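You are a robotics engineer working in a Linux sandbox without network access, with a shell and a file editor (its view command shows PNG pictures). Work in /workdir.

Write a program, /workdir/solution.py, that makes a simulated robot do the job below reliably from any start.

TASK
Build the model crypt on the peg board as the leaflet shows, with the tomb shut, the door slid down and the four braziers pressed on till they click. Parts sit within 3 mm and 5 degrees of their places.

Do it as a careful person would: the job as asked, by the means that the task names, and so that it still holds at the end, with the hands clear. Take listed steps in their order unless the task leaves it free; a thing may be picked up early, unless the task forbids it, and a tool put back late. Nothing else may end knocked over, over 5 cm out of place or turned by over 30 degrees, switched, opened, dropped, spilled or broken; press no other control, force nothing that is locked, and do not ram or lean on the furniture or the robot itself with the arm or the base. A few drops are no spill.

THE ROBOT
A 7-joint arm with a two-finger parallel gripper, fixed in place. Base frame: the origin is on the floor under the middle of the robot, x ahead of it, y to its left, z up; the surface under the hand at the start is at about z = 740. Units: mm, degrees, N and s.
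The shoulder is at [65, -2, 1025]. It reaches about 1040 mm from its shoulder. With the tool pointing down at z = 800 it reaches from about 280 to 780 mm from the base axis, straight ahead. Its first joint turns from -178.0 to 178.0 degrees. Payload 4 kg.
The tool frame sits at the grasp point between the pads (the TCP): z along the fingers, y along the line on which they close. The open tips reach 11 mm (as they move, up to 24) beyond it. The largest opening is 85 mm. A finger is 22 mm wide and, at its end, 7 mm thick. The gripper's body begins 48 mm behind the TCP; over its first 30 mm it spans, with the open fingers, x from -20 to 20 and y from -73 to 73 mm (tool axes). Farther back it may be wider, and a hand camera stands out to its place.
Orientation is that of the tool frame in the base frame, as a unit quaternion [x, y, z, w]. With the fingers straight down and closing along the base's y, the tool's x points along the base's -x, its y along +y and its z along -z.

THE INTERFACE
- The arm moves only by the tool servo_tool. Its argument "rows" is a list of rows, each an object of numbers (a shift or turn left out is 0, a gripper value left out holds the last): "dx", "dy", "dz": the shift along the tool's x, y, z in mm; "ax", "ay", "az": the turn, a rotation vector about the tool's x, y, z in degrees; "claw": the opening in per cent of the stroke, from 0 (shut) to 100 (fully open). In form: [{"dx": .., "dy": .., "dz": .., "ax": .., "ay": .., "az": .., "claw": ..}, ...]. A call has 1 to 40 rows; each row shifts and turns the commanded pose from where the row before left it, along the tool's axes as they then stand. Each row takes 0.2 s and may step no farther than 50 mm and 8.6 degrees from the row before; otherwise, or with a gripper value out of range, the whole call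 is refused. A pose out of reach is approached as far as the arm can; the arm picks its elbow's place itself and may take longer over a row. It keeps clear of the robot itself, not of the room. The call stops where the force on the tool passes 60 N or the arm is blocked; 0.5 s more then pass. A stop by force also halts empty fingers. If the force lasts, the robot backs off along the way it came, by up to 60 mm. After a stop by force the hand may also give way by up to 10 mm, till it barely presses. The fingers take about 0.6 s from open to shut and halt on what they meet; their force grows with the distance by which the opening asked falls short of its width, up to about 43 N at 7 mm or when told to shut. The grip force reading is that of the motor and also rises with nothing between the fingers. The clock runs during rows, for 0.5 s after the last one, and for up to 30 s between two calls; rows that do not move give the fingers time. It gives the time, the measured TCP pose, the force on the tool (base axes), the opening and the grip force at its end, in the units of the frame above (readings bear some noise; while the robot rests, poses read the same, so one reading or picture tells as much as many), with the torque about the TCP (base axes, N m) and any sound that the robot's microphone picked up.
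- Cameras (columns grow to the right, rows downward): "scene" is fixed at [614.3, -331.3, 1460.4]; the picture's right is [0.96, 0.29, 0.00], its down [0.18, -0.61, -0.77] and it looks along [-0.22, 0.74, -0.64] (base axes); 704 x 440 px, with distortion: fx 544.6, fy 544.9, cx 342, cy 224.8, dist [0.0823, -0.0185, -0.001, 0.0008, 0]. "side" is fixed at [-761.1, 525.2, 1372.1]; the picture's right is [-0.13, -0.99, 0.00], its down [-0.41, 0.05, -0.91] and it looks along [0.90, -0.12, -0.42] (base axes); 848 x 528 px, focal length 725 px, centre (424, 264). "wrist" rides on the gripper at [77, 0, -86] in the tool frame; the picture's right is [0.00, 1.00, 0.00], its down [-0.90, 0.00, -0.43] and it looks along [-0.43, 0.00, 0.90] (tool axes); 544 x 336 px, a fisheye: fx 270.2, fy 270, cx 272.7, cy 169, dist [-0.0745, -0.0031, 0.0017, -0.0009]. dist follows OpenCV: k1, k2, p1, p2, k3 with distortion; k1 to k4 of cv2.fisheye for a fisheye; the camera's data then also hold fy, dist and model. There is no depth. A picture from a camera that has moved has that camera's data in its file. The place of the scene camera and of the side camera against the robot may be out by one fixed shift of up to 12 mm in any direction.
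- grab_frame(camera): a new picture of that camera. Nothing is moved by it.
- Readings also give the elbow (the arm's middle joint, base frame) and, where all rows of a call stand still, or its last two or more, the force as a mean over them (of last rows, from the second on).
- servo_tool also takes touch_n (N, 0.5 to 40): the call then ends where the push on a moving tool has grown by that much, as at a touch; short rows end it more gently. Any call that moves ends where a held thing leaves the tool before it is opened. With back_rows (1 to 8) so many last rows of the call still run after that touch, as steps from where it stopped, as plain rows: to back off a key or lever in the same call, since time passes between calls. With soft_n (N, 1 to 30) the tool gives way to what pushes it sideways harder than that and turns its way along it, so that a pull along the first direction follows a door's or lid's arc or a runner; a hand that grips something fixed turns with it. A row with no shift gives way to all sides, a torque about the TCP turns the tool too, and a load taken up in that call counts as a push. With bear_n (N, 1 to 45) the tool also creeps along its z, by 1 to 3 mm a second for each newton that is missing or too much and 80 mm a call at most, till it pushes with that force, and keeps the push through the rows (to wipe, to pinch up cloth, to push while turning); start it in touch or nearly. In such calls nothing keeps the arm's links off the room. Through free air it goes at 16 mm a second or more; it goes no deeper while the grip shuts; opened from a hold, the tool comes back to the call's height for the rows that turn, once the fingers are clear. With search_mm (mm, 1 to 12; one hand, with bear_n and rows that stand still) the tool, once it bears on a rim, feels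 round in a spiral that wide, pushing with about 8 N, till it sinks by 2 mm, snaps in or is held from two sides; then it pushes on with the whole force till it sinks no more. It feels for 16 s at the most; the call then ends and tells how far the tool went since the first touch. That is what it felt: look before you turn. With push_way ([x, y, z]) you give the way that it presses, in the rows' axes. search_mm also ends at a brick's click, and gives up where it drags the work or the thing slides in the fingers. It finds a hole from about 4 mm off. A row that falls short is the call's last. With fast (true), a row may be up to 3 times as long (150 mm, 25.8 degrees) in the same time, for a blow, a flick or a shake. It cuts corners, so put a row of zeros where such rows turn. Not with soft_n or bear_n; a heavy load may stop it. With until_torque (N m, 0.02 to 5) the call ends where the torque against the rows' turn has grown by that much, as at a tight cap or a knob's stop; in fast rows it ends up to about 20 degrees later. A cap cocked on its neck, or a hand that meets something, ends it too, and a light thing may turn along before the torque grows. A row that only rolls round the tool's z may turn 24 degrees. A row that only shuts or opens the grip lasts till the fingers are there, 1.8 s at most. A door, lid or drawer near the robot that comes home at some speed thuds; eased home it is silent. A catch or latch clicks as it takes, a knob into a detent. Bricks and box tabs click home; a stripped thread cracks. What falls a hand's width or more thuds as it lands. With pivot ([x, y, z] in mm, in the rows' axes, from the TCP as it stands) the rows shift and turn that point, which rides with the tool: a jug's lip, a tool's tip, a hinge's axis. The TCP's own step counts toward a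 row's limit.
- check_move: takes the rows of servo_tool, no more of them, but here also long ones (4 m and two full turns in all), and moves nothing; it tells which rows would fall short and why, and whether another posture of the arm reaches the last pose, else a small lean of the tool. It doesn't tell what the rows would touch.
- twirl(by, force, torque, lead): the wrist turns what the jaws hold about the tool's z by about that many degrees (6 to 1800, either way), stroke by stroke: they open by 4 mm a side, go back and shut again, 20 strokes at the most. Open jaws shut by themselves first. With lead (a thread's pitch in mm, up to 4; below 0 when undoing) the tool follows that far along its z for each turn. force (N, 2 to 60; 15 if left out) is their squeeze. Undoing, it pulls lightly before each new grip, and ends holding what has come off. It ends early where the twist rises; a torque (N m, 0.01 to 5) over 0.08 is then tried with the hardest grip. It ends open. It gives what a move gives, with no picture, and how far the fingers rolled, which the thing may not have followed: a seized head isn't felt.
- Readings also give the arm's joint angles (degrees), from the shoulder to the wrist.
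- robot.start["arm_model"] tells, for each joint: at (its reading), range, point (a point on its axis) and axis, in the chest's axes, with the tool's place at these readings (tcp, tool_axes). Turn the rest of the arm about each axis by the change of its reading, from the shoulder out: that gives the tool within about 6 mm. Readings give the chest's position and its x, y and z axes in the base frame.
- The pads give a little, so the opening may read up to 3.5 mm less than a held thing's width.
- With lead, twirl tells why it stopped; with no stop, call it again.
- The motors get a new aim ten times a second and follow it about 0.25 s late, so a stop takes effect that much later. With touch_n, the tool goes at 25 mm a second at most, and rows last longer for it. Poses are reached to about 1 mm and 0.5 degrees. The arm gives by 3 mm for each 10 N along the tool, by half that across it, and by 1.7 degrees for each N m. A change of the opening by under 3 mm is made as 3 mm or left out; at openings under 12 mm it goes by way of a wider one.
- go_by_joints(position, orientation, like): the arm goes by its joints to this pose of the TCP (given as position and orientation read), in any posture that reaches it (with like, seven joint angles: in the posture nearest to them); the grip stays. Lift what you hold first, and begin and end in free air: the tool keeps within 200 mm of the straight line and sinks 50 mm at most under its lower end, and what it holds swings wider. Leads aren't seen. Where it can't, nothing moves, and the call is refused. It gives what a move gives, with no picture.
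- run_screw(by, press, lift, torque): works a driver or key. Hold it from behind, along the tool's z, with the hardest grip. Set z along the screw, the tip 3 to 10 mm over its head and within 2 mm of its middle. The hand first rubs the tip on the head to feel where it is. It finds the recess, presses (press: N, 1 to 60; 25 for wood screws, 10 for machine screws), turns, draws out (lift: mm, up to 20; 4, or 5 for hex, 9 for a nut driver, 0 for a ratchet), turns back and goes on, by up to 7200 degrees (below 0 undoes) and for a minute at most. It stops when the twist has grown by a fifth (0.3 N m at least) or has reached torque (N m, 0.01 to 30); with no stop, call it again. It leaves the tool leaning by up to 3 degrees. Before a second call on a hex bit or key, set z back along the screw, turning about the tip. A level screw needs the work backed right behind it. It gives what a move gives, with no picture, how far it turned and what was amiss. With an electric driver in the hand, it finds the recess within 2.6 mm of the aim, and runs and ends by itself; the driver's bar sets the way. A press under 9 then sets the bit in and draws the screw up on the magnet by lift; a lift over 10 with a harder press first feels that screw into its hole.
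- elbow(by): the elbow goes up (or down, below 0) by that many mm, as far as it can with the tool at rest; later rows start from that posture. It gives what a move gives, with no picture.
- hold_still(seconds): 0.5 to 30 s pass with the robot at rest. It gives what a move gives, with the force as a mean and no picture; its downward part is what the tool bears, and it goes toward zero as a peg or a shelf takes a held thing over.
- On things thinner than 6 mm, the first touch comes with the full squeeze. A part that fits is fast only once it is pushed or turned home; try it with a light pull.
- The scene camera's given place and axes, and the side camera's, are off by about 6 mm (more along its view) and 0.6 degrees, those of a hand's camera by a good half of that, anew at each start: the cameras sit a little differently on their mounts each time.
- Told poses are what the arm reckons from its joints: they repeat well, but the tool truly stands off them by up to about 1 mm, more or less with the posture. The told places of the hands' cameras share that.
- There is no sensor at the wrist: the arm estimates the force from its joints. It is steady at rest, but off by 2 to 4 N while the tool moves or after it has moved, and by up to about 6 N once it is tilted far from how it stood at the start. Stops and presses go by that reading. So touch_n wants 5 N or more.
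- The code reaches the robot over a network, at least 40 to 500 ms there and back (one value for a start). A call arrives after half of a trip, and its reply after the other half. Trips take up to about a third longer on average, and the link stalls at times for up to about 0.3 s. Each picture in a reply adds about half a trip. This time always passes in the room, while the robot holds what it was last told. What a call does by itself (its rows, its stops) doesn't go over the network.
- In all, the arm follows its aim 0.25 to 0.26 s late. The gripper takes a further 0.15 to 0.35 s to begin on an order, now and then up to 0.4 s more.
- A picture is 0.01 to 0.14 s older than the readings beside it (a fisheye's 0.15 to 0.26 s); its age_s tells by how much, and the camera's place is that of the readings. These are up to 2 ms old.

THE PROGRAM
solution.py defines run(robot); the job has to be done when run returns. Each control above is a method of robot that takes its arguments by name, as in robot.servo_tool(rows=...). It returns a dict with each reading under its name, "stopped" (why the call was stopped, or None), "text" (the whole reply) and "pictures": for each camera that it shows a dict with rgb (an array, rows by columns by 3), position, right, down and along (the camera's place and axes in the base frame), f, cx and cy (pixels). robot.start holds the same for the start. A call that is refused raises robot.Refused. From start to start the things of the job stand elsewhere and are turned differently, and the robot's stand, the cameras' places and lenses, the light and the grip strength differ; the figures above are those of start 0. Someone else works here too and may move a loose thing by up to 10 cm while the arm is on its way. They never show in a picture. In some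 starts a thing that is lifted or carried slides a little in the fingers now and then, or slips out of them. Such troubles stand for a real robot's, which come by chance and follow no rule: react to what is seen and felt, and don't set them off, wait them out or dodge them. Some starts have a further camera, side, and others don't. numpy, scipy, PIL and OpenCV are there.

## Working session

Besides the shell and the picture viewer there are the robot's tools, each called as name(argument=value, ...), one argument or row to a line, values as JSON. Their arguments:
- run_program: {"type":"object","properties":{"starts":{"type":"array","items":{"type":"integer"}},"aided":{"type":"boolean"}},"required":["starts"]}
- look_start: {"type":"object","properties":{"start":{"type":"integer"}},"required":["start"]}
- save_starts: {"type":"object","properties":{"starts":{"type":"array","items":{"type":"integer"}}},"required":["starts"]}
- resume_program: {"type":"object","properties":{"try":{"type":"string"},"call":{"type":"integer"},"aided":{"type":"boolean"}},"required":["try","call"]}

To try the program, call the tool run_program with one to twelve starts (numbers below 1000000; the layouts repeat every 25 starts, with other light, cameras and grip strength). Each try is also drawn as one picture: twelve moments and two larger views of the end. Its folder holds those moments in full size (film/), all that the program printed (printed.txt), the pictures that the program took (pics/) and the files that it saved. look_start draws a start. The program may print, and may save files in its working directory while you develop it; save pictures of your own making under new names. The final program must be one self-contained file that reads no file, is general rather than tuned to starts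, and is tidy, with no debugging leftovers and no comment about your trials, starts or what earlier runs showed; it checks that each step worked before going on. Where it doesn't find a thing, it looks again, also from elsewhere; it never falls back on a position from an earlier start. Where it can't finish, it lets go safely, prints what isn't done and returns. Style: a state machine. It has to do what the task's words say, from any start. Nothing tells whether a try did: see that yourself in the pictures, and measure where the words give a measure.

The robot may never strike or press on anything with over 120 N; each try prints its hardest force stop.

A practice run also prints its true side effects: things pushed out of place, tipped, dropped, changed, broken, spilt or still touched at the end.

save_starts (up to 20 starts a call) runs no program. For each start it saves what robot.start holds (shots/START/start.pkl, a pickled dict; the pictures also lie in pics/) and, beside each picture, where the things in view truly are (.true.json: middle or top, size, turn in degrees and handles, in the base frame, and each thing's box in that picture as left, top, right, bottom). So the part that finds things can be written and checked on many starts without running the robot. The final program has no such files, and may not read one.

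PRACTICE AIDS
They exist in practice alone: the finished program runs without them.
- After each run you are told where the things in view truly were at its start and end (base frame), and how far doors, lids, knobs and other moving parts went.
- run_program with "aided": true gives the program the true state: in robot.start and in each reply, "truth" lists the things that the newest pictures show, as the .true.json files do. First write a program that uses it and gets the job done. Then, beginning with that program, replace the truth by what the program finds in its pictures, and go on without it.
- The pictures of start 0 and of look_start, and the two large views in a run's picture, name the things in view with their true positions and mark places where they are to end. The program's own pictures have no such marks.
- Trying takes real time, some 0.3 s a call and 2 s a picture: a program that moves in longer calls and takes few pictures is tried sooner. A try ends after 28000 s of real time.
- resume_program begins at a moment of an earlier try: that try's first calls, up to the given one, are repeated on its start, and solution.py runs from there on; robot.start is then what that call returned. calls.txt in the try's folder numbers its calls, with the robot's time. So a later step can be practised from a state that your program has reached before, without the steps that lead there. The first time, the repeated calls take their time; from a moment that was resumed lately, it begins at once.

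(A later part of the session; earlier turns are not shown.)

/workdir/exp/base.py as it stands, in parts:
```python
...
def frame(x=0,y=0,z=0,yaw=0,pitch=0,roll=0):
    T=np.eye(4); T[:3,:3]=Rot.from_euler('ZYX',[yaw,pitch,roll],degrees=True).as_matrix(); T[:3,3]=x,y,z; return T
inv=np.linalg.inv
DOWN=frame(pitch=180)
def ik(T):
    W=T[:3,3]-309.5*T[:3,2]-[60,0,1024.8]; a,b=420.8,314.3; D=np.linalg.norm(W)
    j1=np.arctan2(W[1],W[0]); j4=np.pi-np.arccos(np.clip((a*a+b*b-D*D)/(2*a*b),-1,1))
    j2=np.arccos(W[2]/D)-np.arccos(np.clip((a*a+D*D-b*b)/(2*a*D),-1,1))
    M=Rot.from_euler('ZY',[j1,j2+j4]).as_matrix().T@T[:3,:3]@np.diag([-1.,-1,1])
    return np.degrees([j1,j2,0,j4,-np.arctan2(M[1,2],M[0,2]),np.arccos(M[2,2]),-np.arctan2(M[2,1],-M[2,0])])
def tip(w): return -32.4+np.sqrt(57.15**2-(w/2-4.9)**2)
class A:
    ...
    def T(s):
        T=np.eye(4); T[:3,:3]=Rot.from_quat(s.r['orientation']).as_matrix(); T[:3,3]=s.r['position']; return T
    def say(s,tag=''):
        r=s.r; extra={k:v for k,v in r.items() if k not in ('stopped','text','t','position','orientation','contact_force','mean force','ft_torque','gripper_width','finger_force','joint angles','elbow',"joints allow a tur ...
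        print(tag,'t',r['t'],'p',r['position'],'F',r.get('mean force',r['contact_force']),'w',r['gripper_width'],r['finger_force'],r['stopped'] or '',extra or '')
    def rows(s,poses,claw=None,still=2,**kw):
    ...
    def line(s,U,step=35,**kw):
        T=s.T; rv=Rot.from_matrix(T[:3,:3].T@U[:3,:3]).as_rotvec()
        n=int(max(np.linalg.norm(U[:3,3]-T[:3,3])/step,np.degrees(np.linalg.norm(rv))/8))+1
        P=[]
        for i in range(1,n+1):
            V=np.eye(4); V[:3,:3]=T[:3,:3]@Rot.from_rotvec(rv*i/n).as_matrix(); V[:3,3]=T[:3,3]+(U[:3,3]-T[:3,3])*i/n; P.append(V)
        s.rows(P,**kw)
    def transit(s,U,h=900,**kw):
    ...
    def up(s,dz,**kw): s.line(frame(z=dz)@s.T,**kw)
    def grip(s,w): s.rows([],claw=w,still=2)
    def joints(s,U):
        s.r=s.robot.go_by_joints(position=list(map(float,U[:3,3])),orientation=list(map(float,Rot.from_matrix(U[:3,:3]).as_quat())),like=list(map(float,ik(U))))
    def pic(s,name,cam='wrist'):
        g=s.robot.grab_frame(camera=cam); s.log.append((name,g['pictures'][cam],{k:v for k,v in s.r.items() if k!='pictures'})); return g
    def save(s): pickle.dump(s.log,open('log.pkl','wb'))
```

```bash
cd /workdir; python3 - <<'E'
s=open('exp/base.py').read()
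s=s.replace("r['stopped'] or '',extra or '')","(r['stopped'] or '')[:50],{k:v for k,v in extra.items() if not k.startswith('stopped')} or '')")
s=s.replace("-32.4+","-33.0+")
s+='''
def truth(a,name,near):
    g=a.robot.grab_frame(camera='scene'); T=g['truth']; T=T['things'] if isinstance(T,dict) else T
    t=min([t for t in T if name in t['name']],key=lambda t:np.hypot(t['centre'][0]-near[0],t['centre'][1]-near[1]))
    return t
def pick(a,name,near,G,w,z0=740):
    for k in range(3):
        t=truth(a,name,near); P=frame(t['centre'][0],t['centre'][1],z0,yaw=t['yaw'])
        a.transit(frame(z=70)@P@G,claw=w,h=900)
        u=truth(a,name,near)
        if u['centre']==t['centre']: break
    a.pic('pre '+name); a.line(frame(z=8)@P@G); a.line(P@G); a.grip(0); a.say('grip '+name); a.pic('grip '+name)
    return inv(P)@a.T
def rel(a,B,G):
    D=inv(B)@a.T@inv(G); return np.r_[D[:3,3],Rot.from_matrix(D[:3,:3]).as_rotvec(degrees=True)]
def probe(a,B,G,offs,h=12,f=12):
    for dx,dy,yaw in offs:
        U=frame(z=h)@B@frame(dx,dy,0,yaw)@G
        a.line(U); a.line(U); r0=rel(a,B,G)
        a.up(-h-4,step=2,touch_n=f,still=0); print((dx,dy,yaw),r0,'->',rel(a,B,G),end=' '); a.say()
        if (dx,dy,yaw)!=(0,0,0): a.up(h+2)
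def release(a,w,push=3):
    a.up(-push); a.say('  push'); a.up(push-1); a.grip(w); a.up(70)
def best(P,B,Gs):
    return min(Gs,key=lambda G:max(abs(ik(P@G)[6]),abs(ik(B@G)[6])))
'''
open('exp/base.py','w').write(s)
E
cat > exp/e2.py <<'E'
def run(robot):
    a=A(robot)
    a.joints(frame(350,300,950,yaw=45+180)@DOWN)
    B=frame(384.85,352.68,752,yaw=-43.36); p=51.8
    def job(name,near,target,g,w,offs,z0=740,h=12,wo=None):
        t=truth(a,name,near); P=frame(t['centre'][0],t['centre'][1],z0,yaw=t['yaw'])
        G=best(P,target,[g@DOWN,g@frame(yaw=180)@DOWN])
        G=pick(a,name,near,G,w,z0)
        a.transit(frame(z=h+25)@target@G,h=930); a.pic('above '+name)
        probe(a,target,G,offs+[(0,0,0)],h); a.pic('down '+name); release(a,wo or w); a.pic('after '+name)
    job('floor',(527,243),B,frame(z=2+tip(51)),70,[(3.5,0,0),(0,2.5,0),(1.5,0,0),(0,0,6)])
    job('model tomb',(292,458),B@frame(z=12),frame(z=4+tip(24),yaw=90),45,[(3,0,0),(0,3,0),(2,0,0),(0,2,0),(1,0,0)])
    job('lid',(484,131),B@frame(z=27),frame(z=2+tip(26),yaw=90),45,[(3,0,0),(0,3,0),(2,0,0),(0,2,0),(1,0,0)])
    W=frame(0,19.9,38+tip(11))
    job('wall',(87,423),B@frame(0,p),W,32,[(3,0,0),(0,3,0),(2,0,0),(0,2,0)],h=18)
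    job('wall',(236,643),B@frame(-p,0,yaw=90),W,32,[],h=18)
    job('wall',(648,158),B@frame(p,0,yaw=-90),W,32,[],h=18)
    job('doorway',(638,303),B@frame(0,-p,yaw=180),frame(0,19.9,30+tip(51),yaw=90),70,[],h=18)
    a.save()
E
cat exp/base.py exp/e2.py > solution.py
```

```text
(no output)
```

run_program(
  starts=[0],
  aided=true,
)

```text
start 0: the program ran to its end; ended at 359 s after 240 calls; force stops 0; side effects: none; picture: runs/006_start0/film.png
truly, at the start (base frame, mm): peg board middle [381.0, 348.0, 752.0], turned -43.0 degrees; pegged floor tile middle [527.0, 243.0, 749.0], turned -75.0 degrees; crypt wall tile middle [87.0, 423.0, 771.0], turned -117.0 degrees; crypt wall tile middle [236.0, 643.0, 771.0], turned -154.0 degrees; crypt wall tile middle [648.0, 158.0, 771.0], turned -112.0 degrees; grooved doorway tile middle [638.0, 303.0, 766.0], turned 28.0 degrees; crypt corner tile middle [172.0, 350.0, 777.0], turned 82.0 degrees; crypt corner tile middle [774.0, 309.0, 777.0], turned -62.0 degrees; crypt corner tile middle [399.0, 104.0, 777.0], turned 99.0 degrees; crypt corner tile middle [266.0, 543.0, 777.0], turned -102.0 degrees; model tomb middle [292.0, 458.0, 749.0], turned -14.0 degrees; tomb lid middle [484.0, 131.0, 746.0], turned -73.0 degrees; model plank door middle [205.0, 442.0, 769.0], turned -65.0 degrees; model brazier middle [414.0, 499.0, 749.0], turned 117.0 degrees; model brazier middle [320.0, 170.0, 749.0], turned 96.0 degrees; model brazier middle [226.0, 262.0, 749.0], turned 116.0 degrees
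truly, at the end (base frame, mm): peg board middle [381.0, 348.0, 752.0], turned -43.0 degrees; pegged floor tile middle [385.0, 353.0, 763.0], turned -43.0 degrees; crypt wall tile middle [421.0, 390.0, 785.0], turned -43.0 degrees; crypt wall tile middle [347.0, 388.0, 785.0], turned 47.0 degrees; crypt wall tile middle [423.0, 317.0, 785.0], turned -133.0 degrees; grooved doorway tile middle [347.0, 313.0, 787.0], turned 136.0 degrees; crypt corner tile middle [172.0, 350.0, 777.0], turned 82.0 degrees; crypt corner tile middle [774.0, 309.0, 777.0], turned -62.0 degrees; crypt corner tile middle [399.0, 104.0, 777.0], turned 99.0 degrees; crypt corner tile middle [266.0, 543.0, 777.0], turned -102.0 degrees; model tomb middle [385.0, 353.0, 776.0], turned -43.0 degrees; tomb lid middle [385.0, 354.0, 788.0], turned -43.0 degrees; model plank door middle [205.0, 442.0, 769.0], turned -65.0 degrees; model brazier middle [414.0, 499.0, 749.0], turned 117.0 degrees; model brazier middle [320.0, 170.0, 749.0], turned 96.0 degrees; model brazier middle [226.0, 262.0, 749.0], turned 116.0 degrees
w 26.0 42.3 stopped in row 9: the force on the tool changed by 
(0, 0, 0) [ 0.15  0.17 12.2   0.12  0.2   0.01] -> [-0.3   0.28  2.1  -0.   -0.37  0.01]  t 181.5 p [383.9, 353.2, 806.6] F [-0.7, -1.0, 12.4] w 26.0 42.6  
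  push t 183.2 p [384.3, 353.6, 806.6] F [-1.87, -2.28, 17.97] w 26.0 42.9  
grip wall t 200.0 p [104.8, 414.0, 802.5] F [0.34, 1.22, 2.41] w 11.2 42.3  
(3, 0, 0) [ 3.06  0.25 17.82 -0.05  0.06  0.16] -> [ 3.08  0.82  7.32 -0.05  0.06  0.16]  t 215.8 p [436.9, 403.4, 821.8] F [0.4, 0.3, -0.2] w 10.8 42.9 stopped in row 12: the force on the tool changed b 
(0, 3, 0) [ 0.93  3.21 18.92 -0.05  0.06 -0.31] -> [ 0.45  3.86  7.22 -0.05  0.06 -0.31]  t 222.9 p [437.2, 407.3, 821.7] F [1.2, -0.2, 1.3] w 10.8 42.7 stopped in row 12: the force on the tool changed b 
(2, 0, 0) [ 1.65 -0.56 17.68 -0.24  0.23  0.16] -> [ 2.34 -0.08  7.08 -0.24  0.23  0.26]  t 229.7 p [436.0, 403.3, 821.5] F [0.7, 0.0, 2.2] w 10.8 43.4 stopped in row 11: the force on the tool changed b 
(0, 2, 0) [-0.34  1.63 17.56 -0.18 -0.24  0.3 ] -> [-0.96 -0.21  2.15 -0.71  0.16  0.31]  t 237.2 p [433.8, 405.9, 816.4] F [-2.5, 0.7, 1.9] w 10.8 42.6 stopped in row 12: the force on the tool changed b 
(0, 0, 0) [-0.11  0.73 18.48  0.64  0.2   0.26] -> [-1.1  -0.17  1.73 -0.09  0.16  0.16]  t 244.8 p [433.3, 405.5, 816.2] F [0.9, -1.2, 2.4] w 10.8 42.7 stopped in row 12: the force on the tool changed b 
  push t 246.5 p [433.2, 405.6, 816.2] F [0.95, -1.81, 6.89] w 10.8 43.3  
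grip wall t 263.9 p [244.9, 625.5, 802.4] F [1.08, 0.95, 2.19] w 11.2 43.2  
(0, 0, 0) [ 0.73 -0.25 17.51 -0.03 -0.11 -0.11] -> [ 0.24 -0.33  6.71 -0.04  0.14  0.3 ]  t 280.3 p [333.1, 401.5, 821.1] F [1.7, 0.6, 0.0] w 10.8 42.6 stopped in row 11: the force on the tool changed b 
  push t 282.0 p [333.0, 401.6, 820.5] F [1.26, -0.43, 3.46] w 10.8 43.6  
grip wall t 300.6 p [666.1, 149.9, 801.8] F [0.97, 0.62, 0.15] w 10.8 42.8  
(0, 0, 0) [-0.09 -0.05 17.89  0.05  0.11  0.3 ] -> [-0.05 -0.31  2.    0.    0.    0.3 ]  t 315.1 p [436.3, 303.3, 815.8] F [0.0, -1.0, 10.8] w 10.8 43.2  
  push t 316.7 p [436.4, 303.4, 815.8] F [-1.18, -2.11, 16.57] w 10.8 42.7  
grip doorway t 336.7 p [629.1, 320.3, 790.7] F [0.16, 0.42, -0.16] w 50.8 42.4  
(0, 0, 0) [ 0.55  0.14 17.96  0.11 -0.05 -0.12] -> [ 0.56 -0.68 14.02 -0.35 -0.23 -0.12]  t 352.2 p [335.7, 301.6, 816.6] F [1.3, 2.2, -0.6] w 50.8 42.6 stopped in row 7: the force on the tool changed by 
  push t 353.9 p [336.2, 301.6, 816.4] F [0.43, 0.83, 3.65] w 50.8 42.9
```

```bash
cd /workdir; cat $(ls -d runs/* | tail -1)/printed.txt | cut -c1-190 | head -28
```

```text
grip floor t 18.6 p [526.8, 242.9, 762.3] F [2.03, 2.07, 0.89] w 50.8 42.9  
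(3.5, 0, 0) [ 3.63  0.13 12.   -0.27 -0.12  0.08] -> [ 3.67  0.25  7.5   0.22 -0.42  0.08]  t 30.6 p [387.4, 350.2, 781.8] F [0.2, 1.9, 1.5] w 50.8 43.3 stopped in row 7: the force on the to
(0, 2.5, 0) [ 0.31  2.72 12.6  -0.03  0.22  0.12] -> [ 0.26  3.22  7.5  -0.03  0.22  0.12]  t 36.8 p [387.2, 354.6, 781.8] F [2.0, 0.1, 0.8] w 50.8 43.0 stopped in row 7: the force on the to
(1.5, 0, 0) [ 1.42 -0.3  11.5  -0.08 -0.29 -0.03] -> [ 0.69  0.37  4.8   0.14 -0.2   0.08]  t 43.2 p [385.4, 352.3, 779.1] F [-1.1, 3.6, -0.1] w 50.8 42.8 stopped in row 8: the force on the 
(0, 0, 6) [ 0.64 -0.45 12.    0.04  0.    6.21] -> [ 0.08 -0.15  5.6   0.04  0.    6.21]  t 49.7 p [384.7, 352.3, 779.9] F [-0.8, 0.8, 1.5] w 50.8 43.1 stopped in row 9: the force on the too
(0, 0, 0) [-0.62  0.25 12.1   0.09 -0.1  -0.03] -> [-0.48  0.25  2.1   0.09 -0.1  -0.14]  t 56.5 p [384.5, 353.0, 776.4] F [0.3, 1.3, 2.1] w 50.8 43.0 stopped in row 9: the force on the tool
  push t 58.2 p [384.5, 353.0, 776.4] F [-0.73, 0.15, 7.77] w 50.8 42.8  
grip model tomb t 75.5 p [292.1, 457.5, 767.4] F [-0.22, 0.19, 2.56] w 24.0 42.2  
(3, 0, 0) [ 2.75  0.74 12.6   0.21 -0.09  0.26] -> [ 3.23  0.52  7.6  -0.21  0.09  0.26]  t 86.9 p [387.5, 350.4, 799.0] F [1.4, 0.3, 2.1] w 24.0 42.5 stopped in row 8: the force on the tool
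(0, 3, 0) [-0.19  3.03 12.2  -0.06  0.15 -0.21] -> [ 0.24  3.16  7.6  -0.06  0.15 -0.21]  t 93.0 p [387.1, 354.3, 799.0] F [0.9, 1.2, 1.8] w 24.0 43.4 stopped in row 7: the force on the tool
(2, 0, 0) [ 1.77 -0.86 11.9  -0.39 -0.33  0.26] -> [ 2.   -0.23  7.5  -0.39 -0.33  0.26]  t 99.1 p [386.0, 350.9, 798.9] F [0.4, 1.3, 3.3] w 24.0 42.3 stopped in row 7: the force on the tool
(0, 2, 0) [-0.47  2.79 12.8  -0.14 -0.32  0.26] -> [-0.34  2.64  7.   -0.14 -0.32  0.26]  t 105.2 p [386.2, 354.5, 798.4] F [1.8, -1.3, 1.2] w 24.0 43.1 stopped in row 7: the force on the to
(1, 0, 0) [ 0.69  0.38 11.8   0.09  0.21  0.26] -> [0.26 0.39 3.3  0.09 0.21 0.26]  t 111.8 p [385.2, 352.2, 794.7] F [0.9, 1.9, 1.5] w 24.0 42.5 stopped in row 9: the force on the tool chan
(0, 0, 0) [-0.25 -0.23 12.3   0.09  0.21  0.26] -> [-0.09  0.48  3.2   0.09  0.21  0.26]  t 118.4 p [385.0, 352.5, 794.6] F [1.3, 1.7, 1.0] w 24.0 42.7 stopped in row 9: the force on the too
  push t 120.1 p [385.1, 352.8, 794.6] F [0.76, 0.71, 6.39] w 24.0 42.6  
grip lid t 136.4 p [483.3, 131.4, 765.5] F [2.23, 0.69, 0.86] w 26.0 42.3  
(3, 0, 0) [ 3.07 -0.09 12.    0.03 -0.01  0.01] -> [ 3.3   0.54  5.8   0.03 -0.01  0.01]  t 148.5 p [386.8, 350.8, 810.3] F [0.4, 0.0, 2.6] w 26.0 43.0 stopped in row 9: the force on the too
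(0, 3, 0) [ 0.55  3.45 12.2   0.03 -0.01  0.01] -> [0.51 4.28 5.8  0.16 0.31 0.01]  t 155.0 p [387.4, 355.3, 810.3] F [-0.4, 0.0, 1.5] w 26.0 42.7 stopped in row 9: the force on the tool cha
(2, 0, 0) [ 2.12  0.21 11.6   0.01  0.25  0.01] -> [1.8  0.34 2.4  0.28 0.01 0.01]  t 161.8 p [385.5, 351.6, 806.9] F [0.2, 1.4, 2.2] w 26.0 42.9 stopped in row 9: the force on the tool chan
(0, 2, 0) [ 0.47  1.74 12.8  -0.32 -0.23  0.01] -> [ 0.76  1.35  2.3  -0.21 -0.28  0.01]  t 168.2 p [385.5, 353.3, 806.8] F [0.9, -0.1, 0.8] w 26.0 43.0 stopped in row 9: the force on the to
(1, 0, 0) [ 1.34 -0.22 12.4   0.12  0.2   0.01] -> [ 1.15 -0.63  2.4  -0.03  0.14  0.01]  t 175.0 p [384.5, 351.4, 806.9] F [1.3, 1.8, 1.3] w 26.0 42.3 stopped in row 9: the force on the too
(0, 0, 0) [ 0.15  0.17 12.2   0.12  0.2   0.01] -> [-0.3   0.28  2.1  -0.   -0.37  0.01]  t 181.5 p [383.9, 353.2, 806.6] F [-0.7, -1.0, 12.4] w 26.0 42.6  
  push t 183.2 p [384.3, 353.6, 806.6] F [-1.87, -2.28, 17.97] w 26.0 42.9  
grip wall t 200.0 p [104.8, 414.0, 802.5] F [0.34, 1.22, 2.41] w 11.2 42.3  
(3, 0, 0) [ 3.06  0.25 17.82 -0.05  0.06  0.16] -> [ 3.08  0.82  7.32 -0.05  0.06  0.16]  t 215.8 p [436.9, 403.4, 821.8] F [0.4, 0.3, -0.2] w 10.8 42.9 stopped in row 12: the force on the t
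(0, 3, 0) [ 0.93  3.21 18.92 -0.05  0.06 -0.31] -> [ 0.45  3.86  7.22 -0.05  0.06 -0.31]  t 222.9 p [437.2, 407.3, 821.7] F [1.2, -0.2, 1.3] w 10.8 42.7 stopped in row 12: the force on the t
(2, 0, 0) [ 1.65 -0.56 17.68 -0.24  0.23  0.16] -> [ 2.34 -0.08  7.08 -0.24  0.23  0.26]  t 229.7 p [436.0, 403.3, 821.5] F [0.7, 0.0, 2.2] w 10.8 43.4 stopped in row 11: the force on the to
(0, 2, 0) [-0.34  1.63 17.56 -0.18 -0.24  0.3 ] -> [-0.96 -0.21  2.15 -0.71  0.16  0.31]  t 237.2 p [433.8, 405.9, 816.4] F [-2.5, 0.7, 1.9] w 10.8 42.6 stopped in row 12: the force on the t
```

```bash
cd /workdir; python3 -c "
from geo import *
L=pickle.load(open('runs/006_start0/log.pkl','rb'))
print([n for n,c,r in L])
I=[c['rgb'][...,::-1] for n,c,r in L]
sel=[0,1,2,7,12,14,15,16,17,27,32,33]
cv2.imwrite('v/a.png',np.vstack([np.hstack([I[k] for k in sel[j:j+3]]) for j in (0,3,6,9)]))
"
```

```text
['pre floor', 'grip floor', 'above floor', 'down floor', 'after floor', 'pre model tomb', 'grip model tomb', 'above model tomb', 'down model tomb', 'after model tomb', 'pre lid', 'grip lid', 'above lid', 'down lid', 'after lid', 'pre wall', 'grip wall', 'above wall', 'down wall', 'after wall', 'pre wall', 'grip wall', 'above wall', 'down wall', 'after wall', 'pre wall', 'grip wall', 'above wall', 'down wall', 'after wall', 'pre doorway', 'grip doorway', 'above doorway', 'down doorway', 'after doorway']
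```

View /workdir/v/a.png

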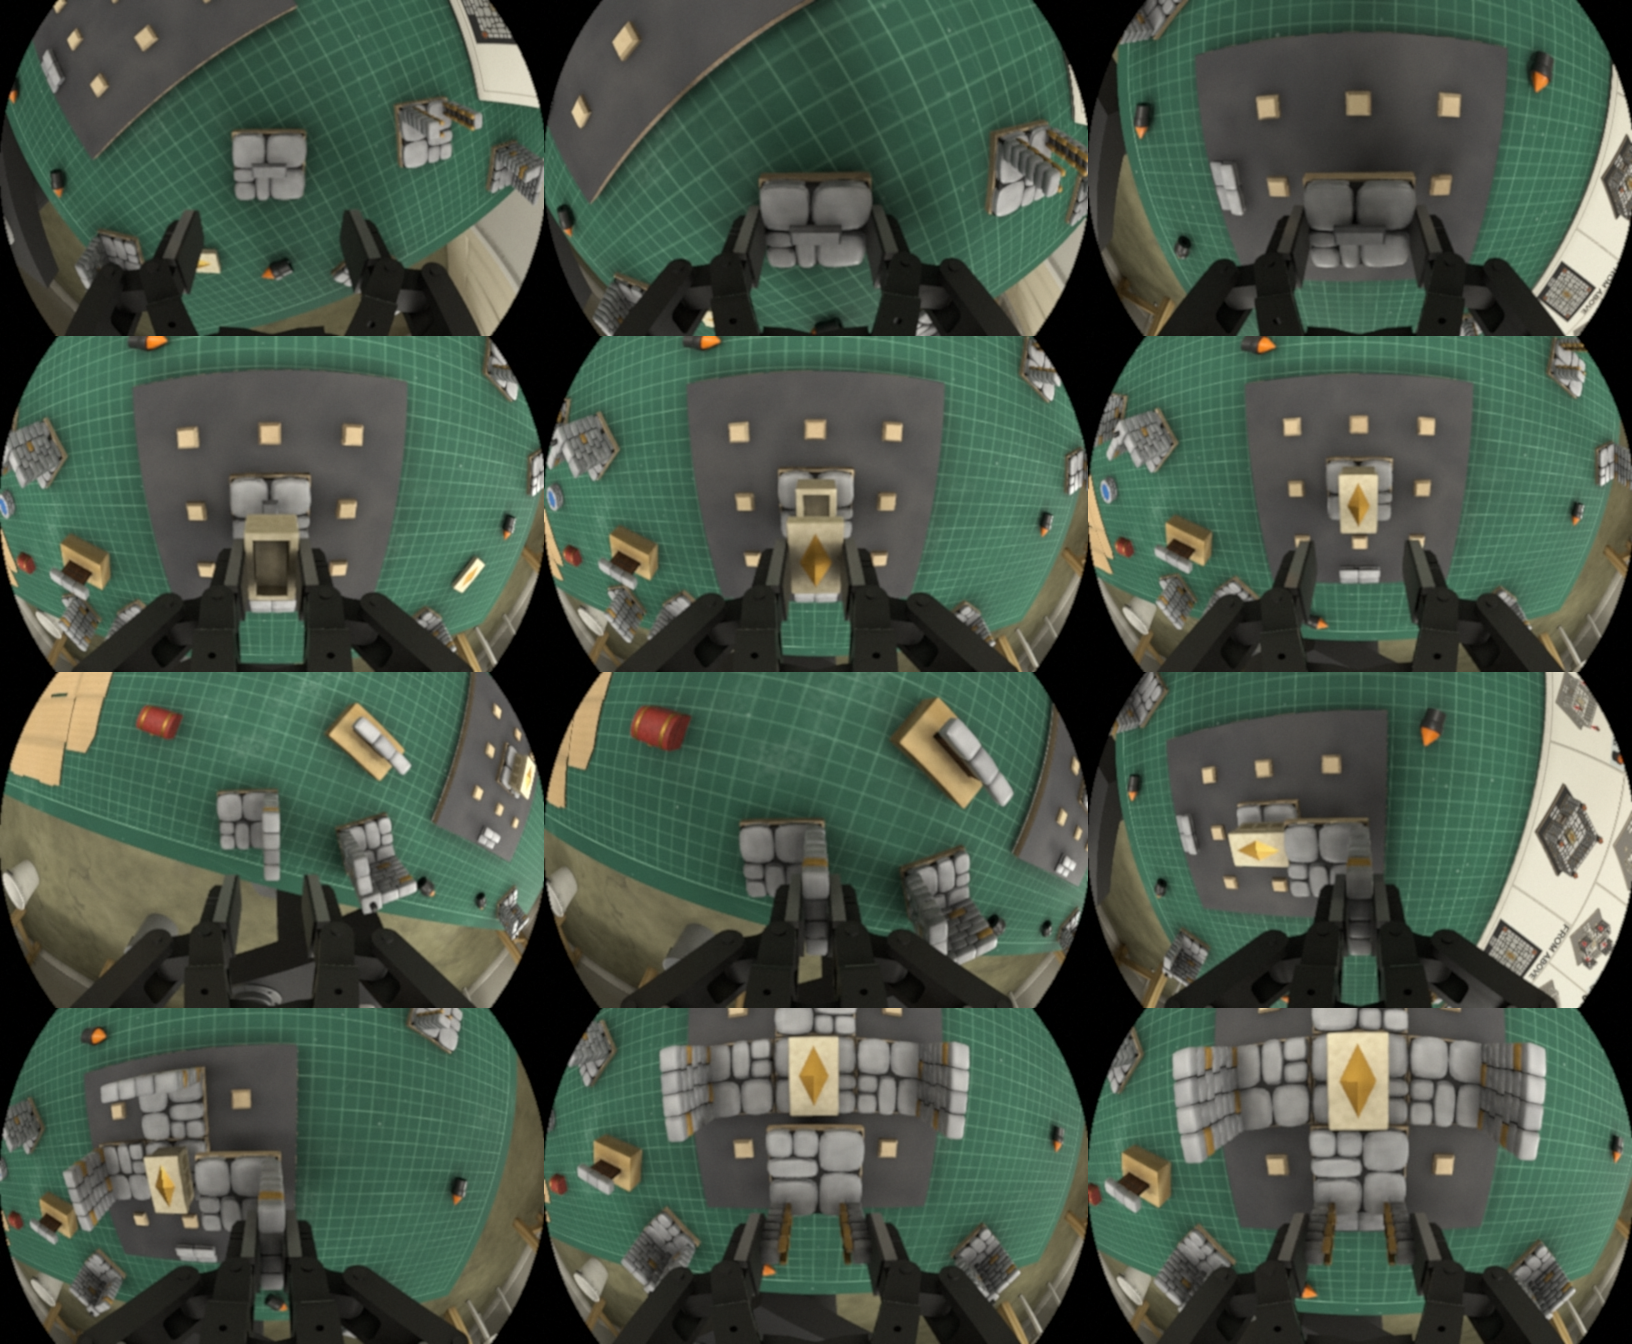

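```bash
cd /workdir; tail -16 runs/006_start0/calls.txt; cat > exp/e3.py <<'E'
def run(robot):
    a=A(robot)
    B=frame(384.85,352.68,754,yaw=-43.36); p=51.8
    a.r=robot.hold_still(seconds=.5)
    tg=B@frame(0,-p,yaw=180)
    G=inv(frame(638,303,740,yaw=28))@frame(629.1,320.3,790.7,yaw=28+90)@DOWN
    if (inv(tg)@a.T@inv(G))[0,0]<0: G=G@frame(yaw=180)
    for dy in (3,2,1,0,-1):
        U=frame(z=15)@tg@frame(0,dy)@G; a.line(U); a.line(U); a.up(-18,step=2,touch_n=10,still=0); print(dy,rel(a,tg,G)); a.up(10)
    U=frame(z=15)@tg@frame(0,-.7)@G; a.line(U); a.line(U)
    a.rows([],still=3,bear_n=15,search_mm=3); print(a.r['text']); print(rel(a,tg,G))
    a.up(2); a.grip(70); a.up(70)
    def job(name,near,target,g,w,offs,z0=740,h=12,out=(0,0),wo=None):
        t=truth(a,name,near); P=frame(t['centre'][0],t['centre'][1],z0,yaw=t['yaw'])
        G=best(P,target,[x@DOWN for x in g]+[x@frame(yaw=180)@DOWN for x in g])
        G=pick(a,name,near,G,w,z0)
        a.transit(frame(z=75)@target@frame(*out)@G,h=930); a.pic('above '+name)
        a.line(frame(z=h)@target@frame(*out)@G); a.say('low')
        probe(a,target,G,offs+[(0,0,0)],h); a.pic('down '+name)
        a.rows([],still=3,bear_n=15,search_mm=3); a.say('search'); print(rel(a,target,G))
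        a.up(3); a.grip(wo or w); a.up(70); a.pic('after '+name)
    C=[frame(9,19.9,38+tip(11)),frame(-19.9,-9,38+tip(11),yaw=90)]
    job('corner',(172,350),B@frame(-p,-p,yaw=90),C,30,[],h=8,out=(-4,4))
    job('corner',(266,543),B@frame(-p,p,yaw=0),C,30,[],h=8,out=(-4,4))
    job('corner',(399,104),B@frame(p,-p,yaw=180),C,30,[],h=8,out=(-4,4))
    job('plank',(205,442),B@frame(0,-p-19.9,13),[frame(0,0,38+tip(11))],30,[(0,3,0),(0,2,0),(3,0,0),(2,0,0)],z0=744,h=46)
    a.save()
E
cat exp/base.py exp/e3.py > solution.py
```

```text
225 334.7 s servo_tool
226 336.7 s servo_tool
227 337.0 s grab_frame
228 338.8 s servo_tool
229 345.3 s servo_tool
230 347.1 s servo_tool
231 347.3 s grab_frame
232 348.8 s servo_tool
233 350.1 s servo_tool
234 352.2 s servo_tool
235 352.5 s grab_frame
236 353.9 s servo_tool
237 355.2 s servo_tool
238 356.8 s servo_tool
239 358.5 s servo_tool
240 358.8 s grab_frame
```

resume_program(
  try="runs/006_start0",
  call=231,
  aided=true,
)

```text
start 0: the program ran to its end; ended at 602 s after 143 calls; force stops 0; side effects: none; picture: runs/007_start0/film.png
truly, at the start (base frame, mm): peg board middle [381.0, 348.0, 752.0], turned -43.0 degrees; pegged floor tile middle [527.0, 243.0, 749.0], turned -75.0 degrees; crypt wall tile middle [87.0, 423.0, 771.0], turned -117.0 degrees; crypt wall tile middle [236.0, 643.0, 771.0], turned -154.0 degrees; crypt wall tile middle [648.0, 158.0, 771.0], turned -112.0 degrees; grooved doorway tile middle [638.0, 303.0, 766.0], turned 28.0 degrees; crypt corner tile middle [172.0, 350.0, 777.0], turned 82.0 degrees; crypt corner tile middle [774.0, 309.0, 777.0], turned -62.0 degrees; crypt corner tile middle [399.0, 104.0, 777.0], turned 99.0 degrees; crypt corner tile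 middle [266.0, 543.0, 777.0], turned -102.0 degrees; model tomb middle [292.0, 458.0, 749.0], turned -14.0 degrees; tomb lid middle [484.0, 131.0, 746.0], turned -73.0 degrees; model plank door middle [205.0, 442.0, 769.0], turned -65.0 degrees; model brazier middle [414.0, 499.0, 749.0], turned 117.0 degrees; model brazier middle [320.0, 170.0, 749.0], turned 96.0 degrees; model brazier middle [226.0, 262.0, 749.0], turned 116.0 degrees
truly, at the end (base frame, mm): peg board middle [381.0, 348.0, 752.0], turned -43.0 degrees; pegged floor tile middle [386.0, 353.0, 763.0], turned -44.0 degrees; crypt wall tile middle [421.0, 390.0, 785.0], turned -43.0 degrees; crypt wall tile middle [347.0, 388.0, 785.0], turned 47.0 degrees; crypt wall tile middle [423.0, 317.0, 785.0], turned -133.0 degrees; grooved doorway tile middle [350.0, 316.0, 780.0], turned 137.0 degrees; crypt corner tile middle [311.0, 351.0, 791.0], turned 47.0 degrees; crypt corner tile middle [774.0, 309.0, 777.0], turned -62.0 degrees; crypt corner tile middle [387.0, 279.0, 791.0], turned 139.0 degrees; crypt corner tile middle [383.0, 426.0, 791.0], turned -43.0 degrees; model tomb middle [386.0, 353.0, 776.0], turned -44.0 degrees; tomb lid middle [386.0, 354.0, 788.0], turned -44.0 degrees; model plank door middle [336.0, 302.0, 792.0], turned -43.0 degrees; model brazier middle [414.0, 499.0, 749.0], turned 117.0 degrees; model brazier middle [320.0, 170.0, 749.0], turned 96.0 degrees; model brazier middle [226.0, 262.0, 749.0], turned 116.0 degrees
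8.62] w 10.8 42.4 stopped in row 3: it sank and bears again, or is h {'the tool went since the first touch': [-0.3, 1.5, 0.3]}
[ 0.11  0.81  0.34 -0.55  0.9   0.32]
grip corner t 446.2 p [261.4, 565.1, 801.6] F [1.9, 0.95, 2.06] w 11.2 42.5  
low t 455.7 p [361.1, 439.4, 823.6] F [1.24, 2.09, 1.17] w 10.8 42.2  
(0, 0, 0) [ 0.14  0.25  7.81  0.02 -0.03  0.2 ] -> [-0.13  0.69  0.71  0.02 -0.03  0.2 ]  t 460.5 p [361.8, 434.0, 816.3] F [-0.1, 0.0, 9.3] w 10.8 43.0  
search t 471.4 p [360.1, 432.5, 816.9] F [1.51, 0.68, 8.03] w 10.8 42.2 stopped in row 3: it sank and bears again, or is h {'the tool went since the first touch': [-1.8, -1.5, 0.7]}
[-0.05  0.8   1.81  2.44 -0.2  -0.41]
grip corner t 488.0 p [410.9, 85.8, 802.2] F [1.42, 1.23, 2.76] w 11.2 43.1  
low t 496.4 p [407.0, 266.2, 823.8] F [2.58, 1.23, -2.6] w 10.8 43.2  
(0, 0, 0) [ 0.27 -0.11  8.19  0.01  0.04 -0.3 ] -> [ 0.22 -0.18 -0.05  0.07 -0.11  0.11]  t 501.2 p [407.6, 272.6, 816.1] F [1.1, -0.5, 7.1] w 10.8 43.1  
search t 518.5 p [407.7, 272.3, 816.5] F [1.35, 1.4, 6.68] w 10.8 42.6  {'the tool went since the first touch': [0.1, -0.3, 0.4]}
[-0.02 -0.41  0.31 -0.79 -0.37  1.7 ]
grip plank t 534.8 p [205.1, 442.5, 806.3] F [1.16, 1.43, 2.07] w 11.2 42.5  
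low t 543.3 p [335.2, 301.4, 875.5] F [1.69, 0.72, 2.68] w 10.8 42.9  
(0, 3, 0) [ 0.06  3.56 46.1   0.14  0.11 -0.14] -> [-0.34  2.37 40.1  -0.11  0.13 -0.14]  t 548.2 p [337.1, 303.0, 869.4] F [0.3, -0.6, 1.9] w 10.8 43.2 stopped in row 7: the force on the tool changed by 
(0, 2, 0) [ 0.    2.57 46.1   0.34 -0.06 -0.03] -> [ 0.27  2.14 40.1   0.34 -0.06 -0.03]  t 554.7 p [336.9, 302.2, 869.4] F [1.8, 0.5, 1.8] w 10.8 42.8 stopped in row 7: the force on the tool changed by 
(3, 0, 0) [ 3.37  0.15 46.   -0.18 -0.02 -0.03] -> [ 2.56 -0.29 40.    0.1  -0.4  -0.14]  t 561.3 p [336.8, 299.3, 869.3] F [1.4, 0.0, 1.5] w 10.8 42.9 stopped in row 8: the force on the tool changed by 
(2, 0, 0) [ 1.81  1.03 45.9   0.21  0.26 -0.14] -> [ 1.29  0.3  40.    0.04  0.07 -0.14]  t 568.0 p [336.7, 300.3, 869.3] F [1.2, 1.1, 1.9] w 10.8 42.5 stopped in row 8: the force on the tool changed by 
(0, 0, 0) [ 1.05 -0.27 46.11  0.14 -0.51 -0.14] -> [ 0.13 -0.3   0.5   0.16 -0.25 -0.03]  t 578.6 p [335.1, 300.8, 829.8] F [0.5, 2.2, 2.6] w 10.8 42.4 stopped in row 26: the force on the tool changed b 
search t 596.2 p [334.6, 303.2, 829.8] F [1.18, 0.06, 9.19] w 10.8 42.5  {'the tool went since the first touch': [-0.7, 2.4, 0.1]}
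[-1.74  0.76  0.51 -0.15 -0.38  0.12]
```

```bash
cd /workdir; cat $(ls -d runs/* | tail -1)/printed.txt | cut -c1-260 | head -32
```

```text
3 [ 0.31  2.7  10.55 -0.45 -0.18  0.03]
2 [-0.22  0.89  0.58 -0.51 -0.03  0.03]
1 [-0.32  0.77  0.55  0.15  0.06  0.03]
0 [ 0.41 -0.18 12.49 -0.83  0.11  0.03]
-1 [ 0.61 -1.08 12.92 -0.65 -0.34  0.13]
t: 392.0
position: [333.6, 298.3, 805.3]
orientation: [0.917, 0.398, 0.023, -0.01]
contact_force: [2.1, 2.3, 2.1]
mean force: [0.91, -0.36, 8.83]
ft_torque: [-0.28, 0.38, -0.08]
gripper_width: 50.8
finger_force: 42.9
joint angles: [44.2, 32.3, -4.3, 115.9, 4.8, 29.2, -5.1]
elbow: [224.2, 153.0, 1380.9]
joints allow a turn about the tool's z of: [240.0, -240.0]
the tool went since the first touch: [-2.4, -2.6, 0.2]
chest position: [0.2, 0.1, 1024.8]
chest axes: [[1.0, 0.0, 0.0], [0.0, 1.0, 0.0], [0.0, 0.0, 1.0]]
stopped in row 3: it sank and bears again, or is held from two sides; the commanded pose is now the measured one
[-0.23  0.95  1.64 -2.87 -0.01  0.28]
grip corner t 407.1 p [154.0, 362.0, 802.3] F [0.37, 0.13, 0.11] w 11.2 42.9  
low t 415.1 p [298.0, 370.2, 824.1] F [1.4, 1.03, -0.96] w 10.8 42.2  
(0, 0, 0) [-0.01  0.3   8.44  0.17 -0.04  0.22] -> [ 0.09  0.27 -0.46  0.22  0.07  0.22]  t 419.9 p [303.9, 370.9, 815.9] F [-0.4, -1.0, 8.4] w 10.8 42.6  
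search t 428.5 p [303.5, 372.5, 816.3] F [-0.86, -0.48, 8.62] w 10.8 42.4 stopped in row 3: it sank and bears again, or is h {'the tool went since the first touch': [-0.3, 1.5, 0.3]}
[ 0.11  0.81  0.34 -0.55  0.9   0.32]
grip corner t 446.2 p [261.4, 565.1, 801.6] F [1.9, 0.95, 2.06] w 11.2 42.5  
low t 455.7 p [361.1, 439.4, 823.6] F [1.24, 2.09, 1.17] w 10.8 42.2  
(0, 0, 0) [ 0.14  0.25  7.81  0.02 -0.03  0.2 ] -> [-0.13  0.69  0.71  0.02 -0.03  0.2 ]  t 460.5 p [361.8, 434.0, 816.3] F [-0.1, 0.0, 9.3] w 10.8 43.0  
search t 471.4 p [360.1, 432.5, 816.9] F [1.51, 0.68, 8.03] w 10.8 42.2 stopped in row 3: it sank and bears again, or is h {'the tool went since the first touch': [-1.8, -1.5, 0.7]}
[-0.05  0.8   1.81  2.44 -0.2  -0.41]
grip corner t 488.0 p [410.9, 85.8, 802.2] F [1.42, 1.23, 2.76] w 11.2 43.1  
```

```bash
cd /workdir; tail -2 runs/007_start0/calls.txt; cat > exp/e4.py <<'E'
def run(robot):
    a=A(robot)
    B=frame(384.85,352.68,754,yaw=-43.36); p=51.8; q=p+17.4
    a.r=robot.hold_still(seconds=.5)
    def lying(t):
        # brazier frame: z along the axis, origin at base, y horizontal
        return frame(*t['centre'][:2],749,yaw=t['yaw']+180)@frame(pitch=84)@frame(z=-14.5)
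    def G_(alpha,flip,a0=8):
        # alpha: angle of the tool from the brazier's axis
        return frame(z=a0)@frame(pitch=-alpha)@DOWN@frame(yaw=180*flip)@frame(z=-tip(18))
    def cost(T):
        j=ik(T); return max(abs(j[6])/165,abs(j[4])/130,abs(j[5]-66)/46,(100-j[3])/85)
    def grab(near,flips=(0,1)):
        t=truth(a,'brazier',near); P=lying(t)
        G=min([G_(42,f) for f in flips],key=lambda G:cost(P@G)); print(ik(P@G),(P@G)[:3,3],(P@G)[:3,0],(P@G)[:3,2])
        a.transit(frame(z=50)@P@G,claw=36,h=930); print(truth(a,'brazier',near)['centre'],t['centre']); a.pic('pre')
        a.line(frame(z=8)@P@G); a.line(P@G); a.say('at'); a.grip(0); a.say('grip'); a.pic('grip')
        G=inv(P)@a.T; a.up(40); a.pic('lifted'); a.say('lifted')
        return G
    G=grab((414,499))
    pin=B@frame(-q,q,67)
    tg=min([pin@frame(yaw=y) for y in range(0,360,10)],key=lambda T:cost(T@G)); print(ik(tg@G),(tg@G)[:3,0],(tg@G)[:3,2])
    a.transit(frame(z=25)@tg@G,h=930); a.pic('above')
    for dx,dy in ((3,0),(0,3),(2,0),(0,2),(0,0)):
        U=frame(z=11)@tg@frame(dx,dy)@G; a.line(U); a.line(U); r0=rel(a,tg,G)
        a.up(-14,step=1,touch_n=6,still=0); print(dx,dy,r0,rel(a,tg,G),end=' '); a.say()
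        if dx or dy: a.up(8)
    a.pic('touch')
    for k in range(7):
        a.up(-1.5); print(rel(a,tg,G),end=' '); a.say()
    a.pic('pressed')
    a.up(7); a.say('relax');  a.grip(34); a.up(40); a.pic('after')
    a.save()
E
cat exp/base.py exp/e4.py > solution.py
```

```text
373 601.2 s servo_tool
374 601.4 s grab_frame
```

resume_program(
  try="runs/007_start0",
  call=374,
  aided=true,
)

```text
start 0: the program ran to its end; ended at 682 s after 49 calls; force stops 1, the hardest at 81 N; side effects: none; picture: runs/008_start0/film.png
truly, at the start (base frame, mm): peg board middle [381.0, 348.0, 752.0], turned -43.0 degrees; pegged floor tile middle [527.0, 243.0, 749.0], turned -75.0 degrees; crypt wall tile middle [87.0, 423.0, 771.0], turned -117.0 degrees; crypt wall tile middle [236.0, 643.0, 771.0], turned -154.0 degrees; crypt wall tile middle [648.0, 158.0, 771.0], turned -112.0 degrees; grooved doorway tile middle [638.0, 303.0, 766.0], turned 28.0 degrees; crypt corner tile middle [172.0, 350.0, 777.0], turned 82.0 degrees; crypt corner tile middle [774.0, 309.0, 777.0], turned -62.0 degrees; crypt corner tile middle [399.0, 104.0, 777.0], turned 99.0 degrees; crypt corner tile middle [266.0, 543.0, 777.0], turned -102.0 degrees; model tomb middle [292.0, 458.0, 749.0], turned -14.0 degrees; tomb lid middle [484.0, 131.0, 746.0], turned -73.0 degrees; model plank door middle [205.0, 442.0, 769.0], turned -65.0 degrees; model brazier middle [414.0, 499.0, 749.0], turned 117.0 degrees; model brazier middle [320.0, 170.0, 749.0], turned 96.0 degrees; model brazier middle [226.0, 262.0, 749.0], turned 116.0 degrees
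truly, at the end (base frame, mm): peg board middle [381.0, 348.0, 752.0], turned -43.0 degrees; pegged floor tile middle [386.0, 353.0, 763.0], turned -44.0 degrees; crypt wall tile middle [421.0, 390.0, 785.0], turned -43.0 degrees; crypt wall tile middle [347.0, 388.0, 785.0], turned 47.0 degrees; crypt wall tile middle [423.0, 317.0, 785.0], turned -133.0 degrees; grooved doorway tile middle [350.0, 316.0, 780.0], turned 137.0 degrees; crypt corner tile middle [311.0, 351.0, 791.0], turned 47.0 degrees; crypt corner tile middle [774.0, 309.0, 777.0], turned -62.0 degrees; crypt corner tile middle [387.0, 279.0, 791.0], turned 139.0 degrees; crypt corner tile middle [383.0, 426.0, 791.0], turned -44.0 degrees; model tomb middle [386.0, 353.0, 776.0], turned -44.0 degrees; tomb lid middle [386.0, 354.0, 788.0], turned -44.0 degrees; model plank door middle [336.0, 302.0, 792.0], turned -43.0 degrees; model brazier middle [414.0, 499.0, 749.0], turned 117.0 degrees; model brazier middle [320.0, 170.0, 749.0], turned 96.0 degrees; model brazier middle [226.0, 262.0, 749.0], turned 116.0 degrees
ow 2: the force on the tool passed its {'stops so far': '1, the hardest at 81 N'}
grip t 618.4 p [426.3, 499.0, 808.6] F [0.72, 1.94, 2.16] w 0.0 34.8  {'stops so far': '1, the hardest at 81 N'}
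lifted t 620.2 p [425.6, 498.3, 848.8] F [2.33, 2.55, -0.49] w 0.0 34.9  {'stops so far': '1, the hardest at 81 N'}
[  81.94   53.54    0.     76.33   43.41   71.73 -129.1 ] [ 0.66 -0.31  0.68] [ 0.62 -0.29 -0.73]
3 0 [ 3.   -0.4  11.06  0.22 -0.08 -0.11] [ 2.98  0.14 -2.94  0.22 -0.08 -0.11]  t 636.3 p [335.3, 482.8, 844.3] F [2.8, 0.6, 3.1] w 0.0 34.4  {'stops so far': '1, the hardest at 81 N'}
0 3 [ 0.04  3.08 11.23 -0.22 -0.16  0.08] [ 0.68  3.   -2.76 -0.26 -0.17  0.18]  t 643.9 p [334.2, 486.3, 844.3] F [1.7, 0.3, 1.8] w 0.0 34.0  {'stops so far': '1, the hardest at 81 N'}
2 0 [ 1.89 -1.   11.56  0.16  0.12 -0.38] [ 2.55 -0.5  -2.84  0.16  0.12 -0.38]  t 651.6 p [334.9, 482.6, 844.6] F [1.4, 1.9, 2.4] w 0.0 34.6  {'stops so far': '1, the hardest at 81 N'}
0 2 [-0.46  1.99 11.4  -0.04  0.02  0.17] [ 0.36  2.12 -2.8  -0.04  0.02  0.17]  t 659.4 p [333.6, 485.5, 844.5] F [3.8, 1.0, 3.9] w 0.0 34.5  {'stops so far': '1, the hardest at 81 N'}
0 0 [ 0.31  0.47 10.8  -0.04  0.02  0.17] [ 0.5  -0.22 -3.7  -0.04  0.02  0.17]  t 667.0 p [332.8, 483.3, 843.6] F [2.4, 1.0, 2.2] w 0.0 35.0  {'stops so far': '1, the hardest at 81 N'}
[ 0.51  0.01 -4.6  -0.04  0.02  0.17]  t 668.7 p [332.9, 483.5, 842.7] F [3.07, 1.35, 1.77] w 0.0 35.2  {'stops so far': '1, the hardest at 81 N'}
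[ 0.55 -0.09 -6.2  -0.04  0.02  0.17]  t 670.0 p [332.9, 483.4, 841.1] F [3.01, 1.64, 1.31] w 0.0 34.7  {'stops so far': '1, the hardest at 81 N'}
[ 0.42 -0.03 -7.3  -0.04  0.02  0.17]  t 671.4 p [332.8, 483.5, 840.0] F [3.09, 1.54, 1.42] w 0.0 34.3  {'stops so far': '1, the hardest at 81 N'}
[ 0.47  0.1  -9.4  -0.04  0.02  0.17]  t 672.7 p [332.9, 483.6, 837.9] F [2.58, 1.12, 1.31] w 0.0 34.6  {'stops so far': '1, the hardest at 81 N'}
[  0.6    0.05 -10.5   -0.04   0.02   0.17]  t 674.0 p [333.0, 483.5, 836.8] F [2.46, 1.49, 0.6] w 0.0 34.1  {'stops so far': '1, the hardest at 81 N'}
[  1.15  -0.48 -11.6   -0.04   0.02   0.17]  t 675.4 p [333.3, 482.8, 835.7] F [2.47, 1.44, 1.16] w 0.0 34.6  {'stops so far': '1, the hardest at 81 N'}
[  1.05  -0.74 -13.5   -0.04   0.02   0.17]  t 676.7 p [333.1, 482.6, 833.8] F [2.96, 1.01, 1.27] w 0.0 34.2  {'stops so far': '1, the hardest at 81 N'}
relax t 678.3 p [333.3, 483.0, 840.6] F [2.63, 1.05, -0.07] w 0.0 34.4  {'stops so far': '1, the hardest at 81 N'}
```

```bash
cd /workdir; cat $(ls -d runs/* | tail -1)/printed.txt | cut -c1-260 | head -4;  python3 -c "
from geo import *
L=pickle.load(open('runs/008_start0/log.pkl','rb'))
I=[c['rgb'][...,::-1] for n,c,r in L]
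cv2.imwrite('v/a.png',np.hstack([I[0],I[1],I[3]]))
"
```

```text
[ 34.07  58.08   0.    84.97 -60.16  49.96 -51.2 ] [418.36 490.45 766.16] [ 0.34 -0.66 -0.67] [-0.3   0.6  -0.74]
[414.0, 499.0, 749.0] [414.0, 499.0, 749.0]
at t 616.9 p [425.0, 498.3, 807.1] F [1.1, 2.9, 0.2] w 35.6 0.0 stopped in row 2: the force on the tool passed its {'stops so far': '1, the hardest at 81 N'}
grip t 618.4 p [426.3, 499.0, 808.6] F [0.72, 1.94, 2.16] w 0.0 34.8  {'stops so far': '1, the hardest at 81 N'}
```

View /workdir/v/a.png

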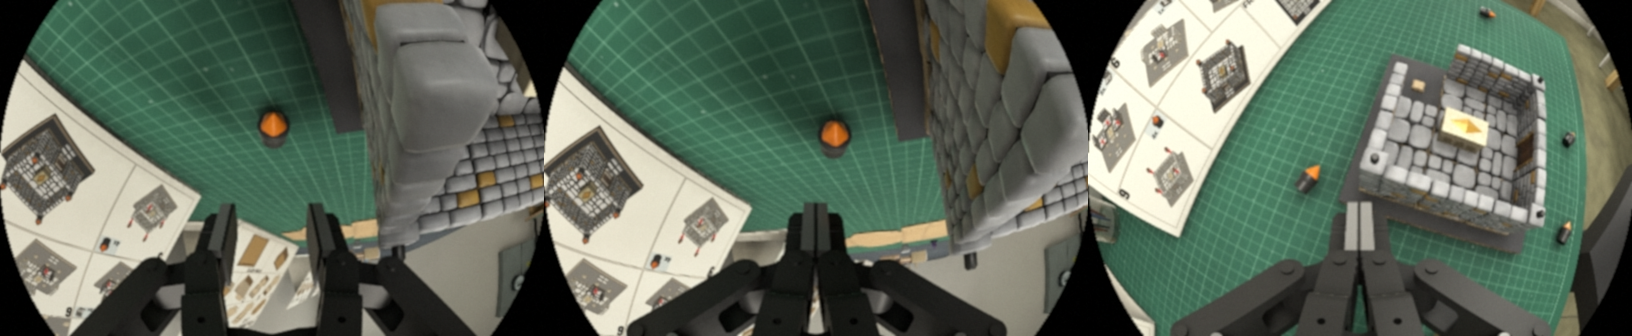

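```bash
cd /workdir; sed -i 's/G=grab((414,499))/G=grab((320,170),(0,))/' exp/e4.py; cat exp/base.py exp/e4.py > solution.py; python3 - <<'E'
exec(open('exp/base.py').read())
P=frame(320,170,749,yaw=96+180)@frame(pitch=84)@frame(z=-14.5)
for f in (0,1):
    T=P@frame(z=8)@frame(pitch=-42)@DOWN@frame(yaw=180*f)@frame(z=-tip(18)); print(ik(T),T[:3,0],T[:3,2])
E
```

```text
[  -9.15   47.41    0.    136.88  -79.58   41.05 -173.69] [-0.08  0.74  0.67] [-0.07  0.67 -0.74]
[ -9.15  47.41   0.   136.88 -79.58  41.05   6.31] [ 0.08 -0.74 -0.67] [-0.07  0.67 -0.74]
```

```bash
cd /workdir; sed -i 's/G=grab((320,170),(0,))/G=grab((320,170),(1,))/; s/G_(42,f)/G_(45,f)/; s/a.line(frame(z=8)@P@G); a.line(P@G)/a.line(frame(z=8)@P@G,step=5,touch_n=10); a.line(P@G,step=4)/' exp/e4.py; cat exp/base.py exp/e4.py > solution.py
```

```text
(no output)
```

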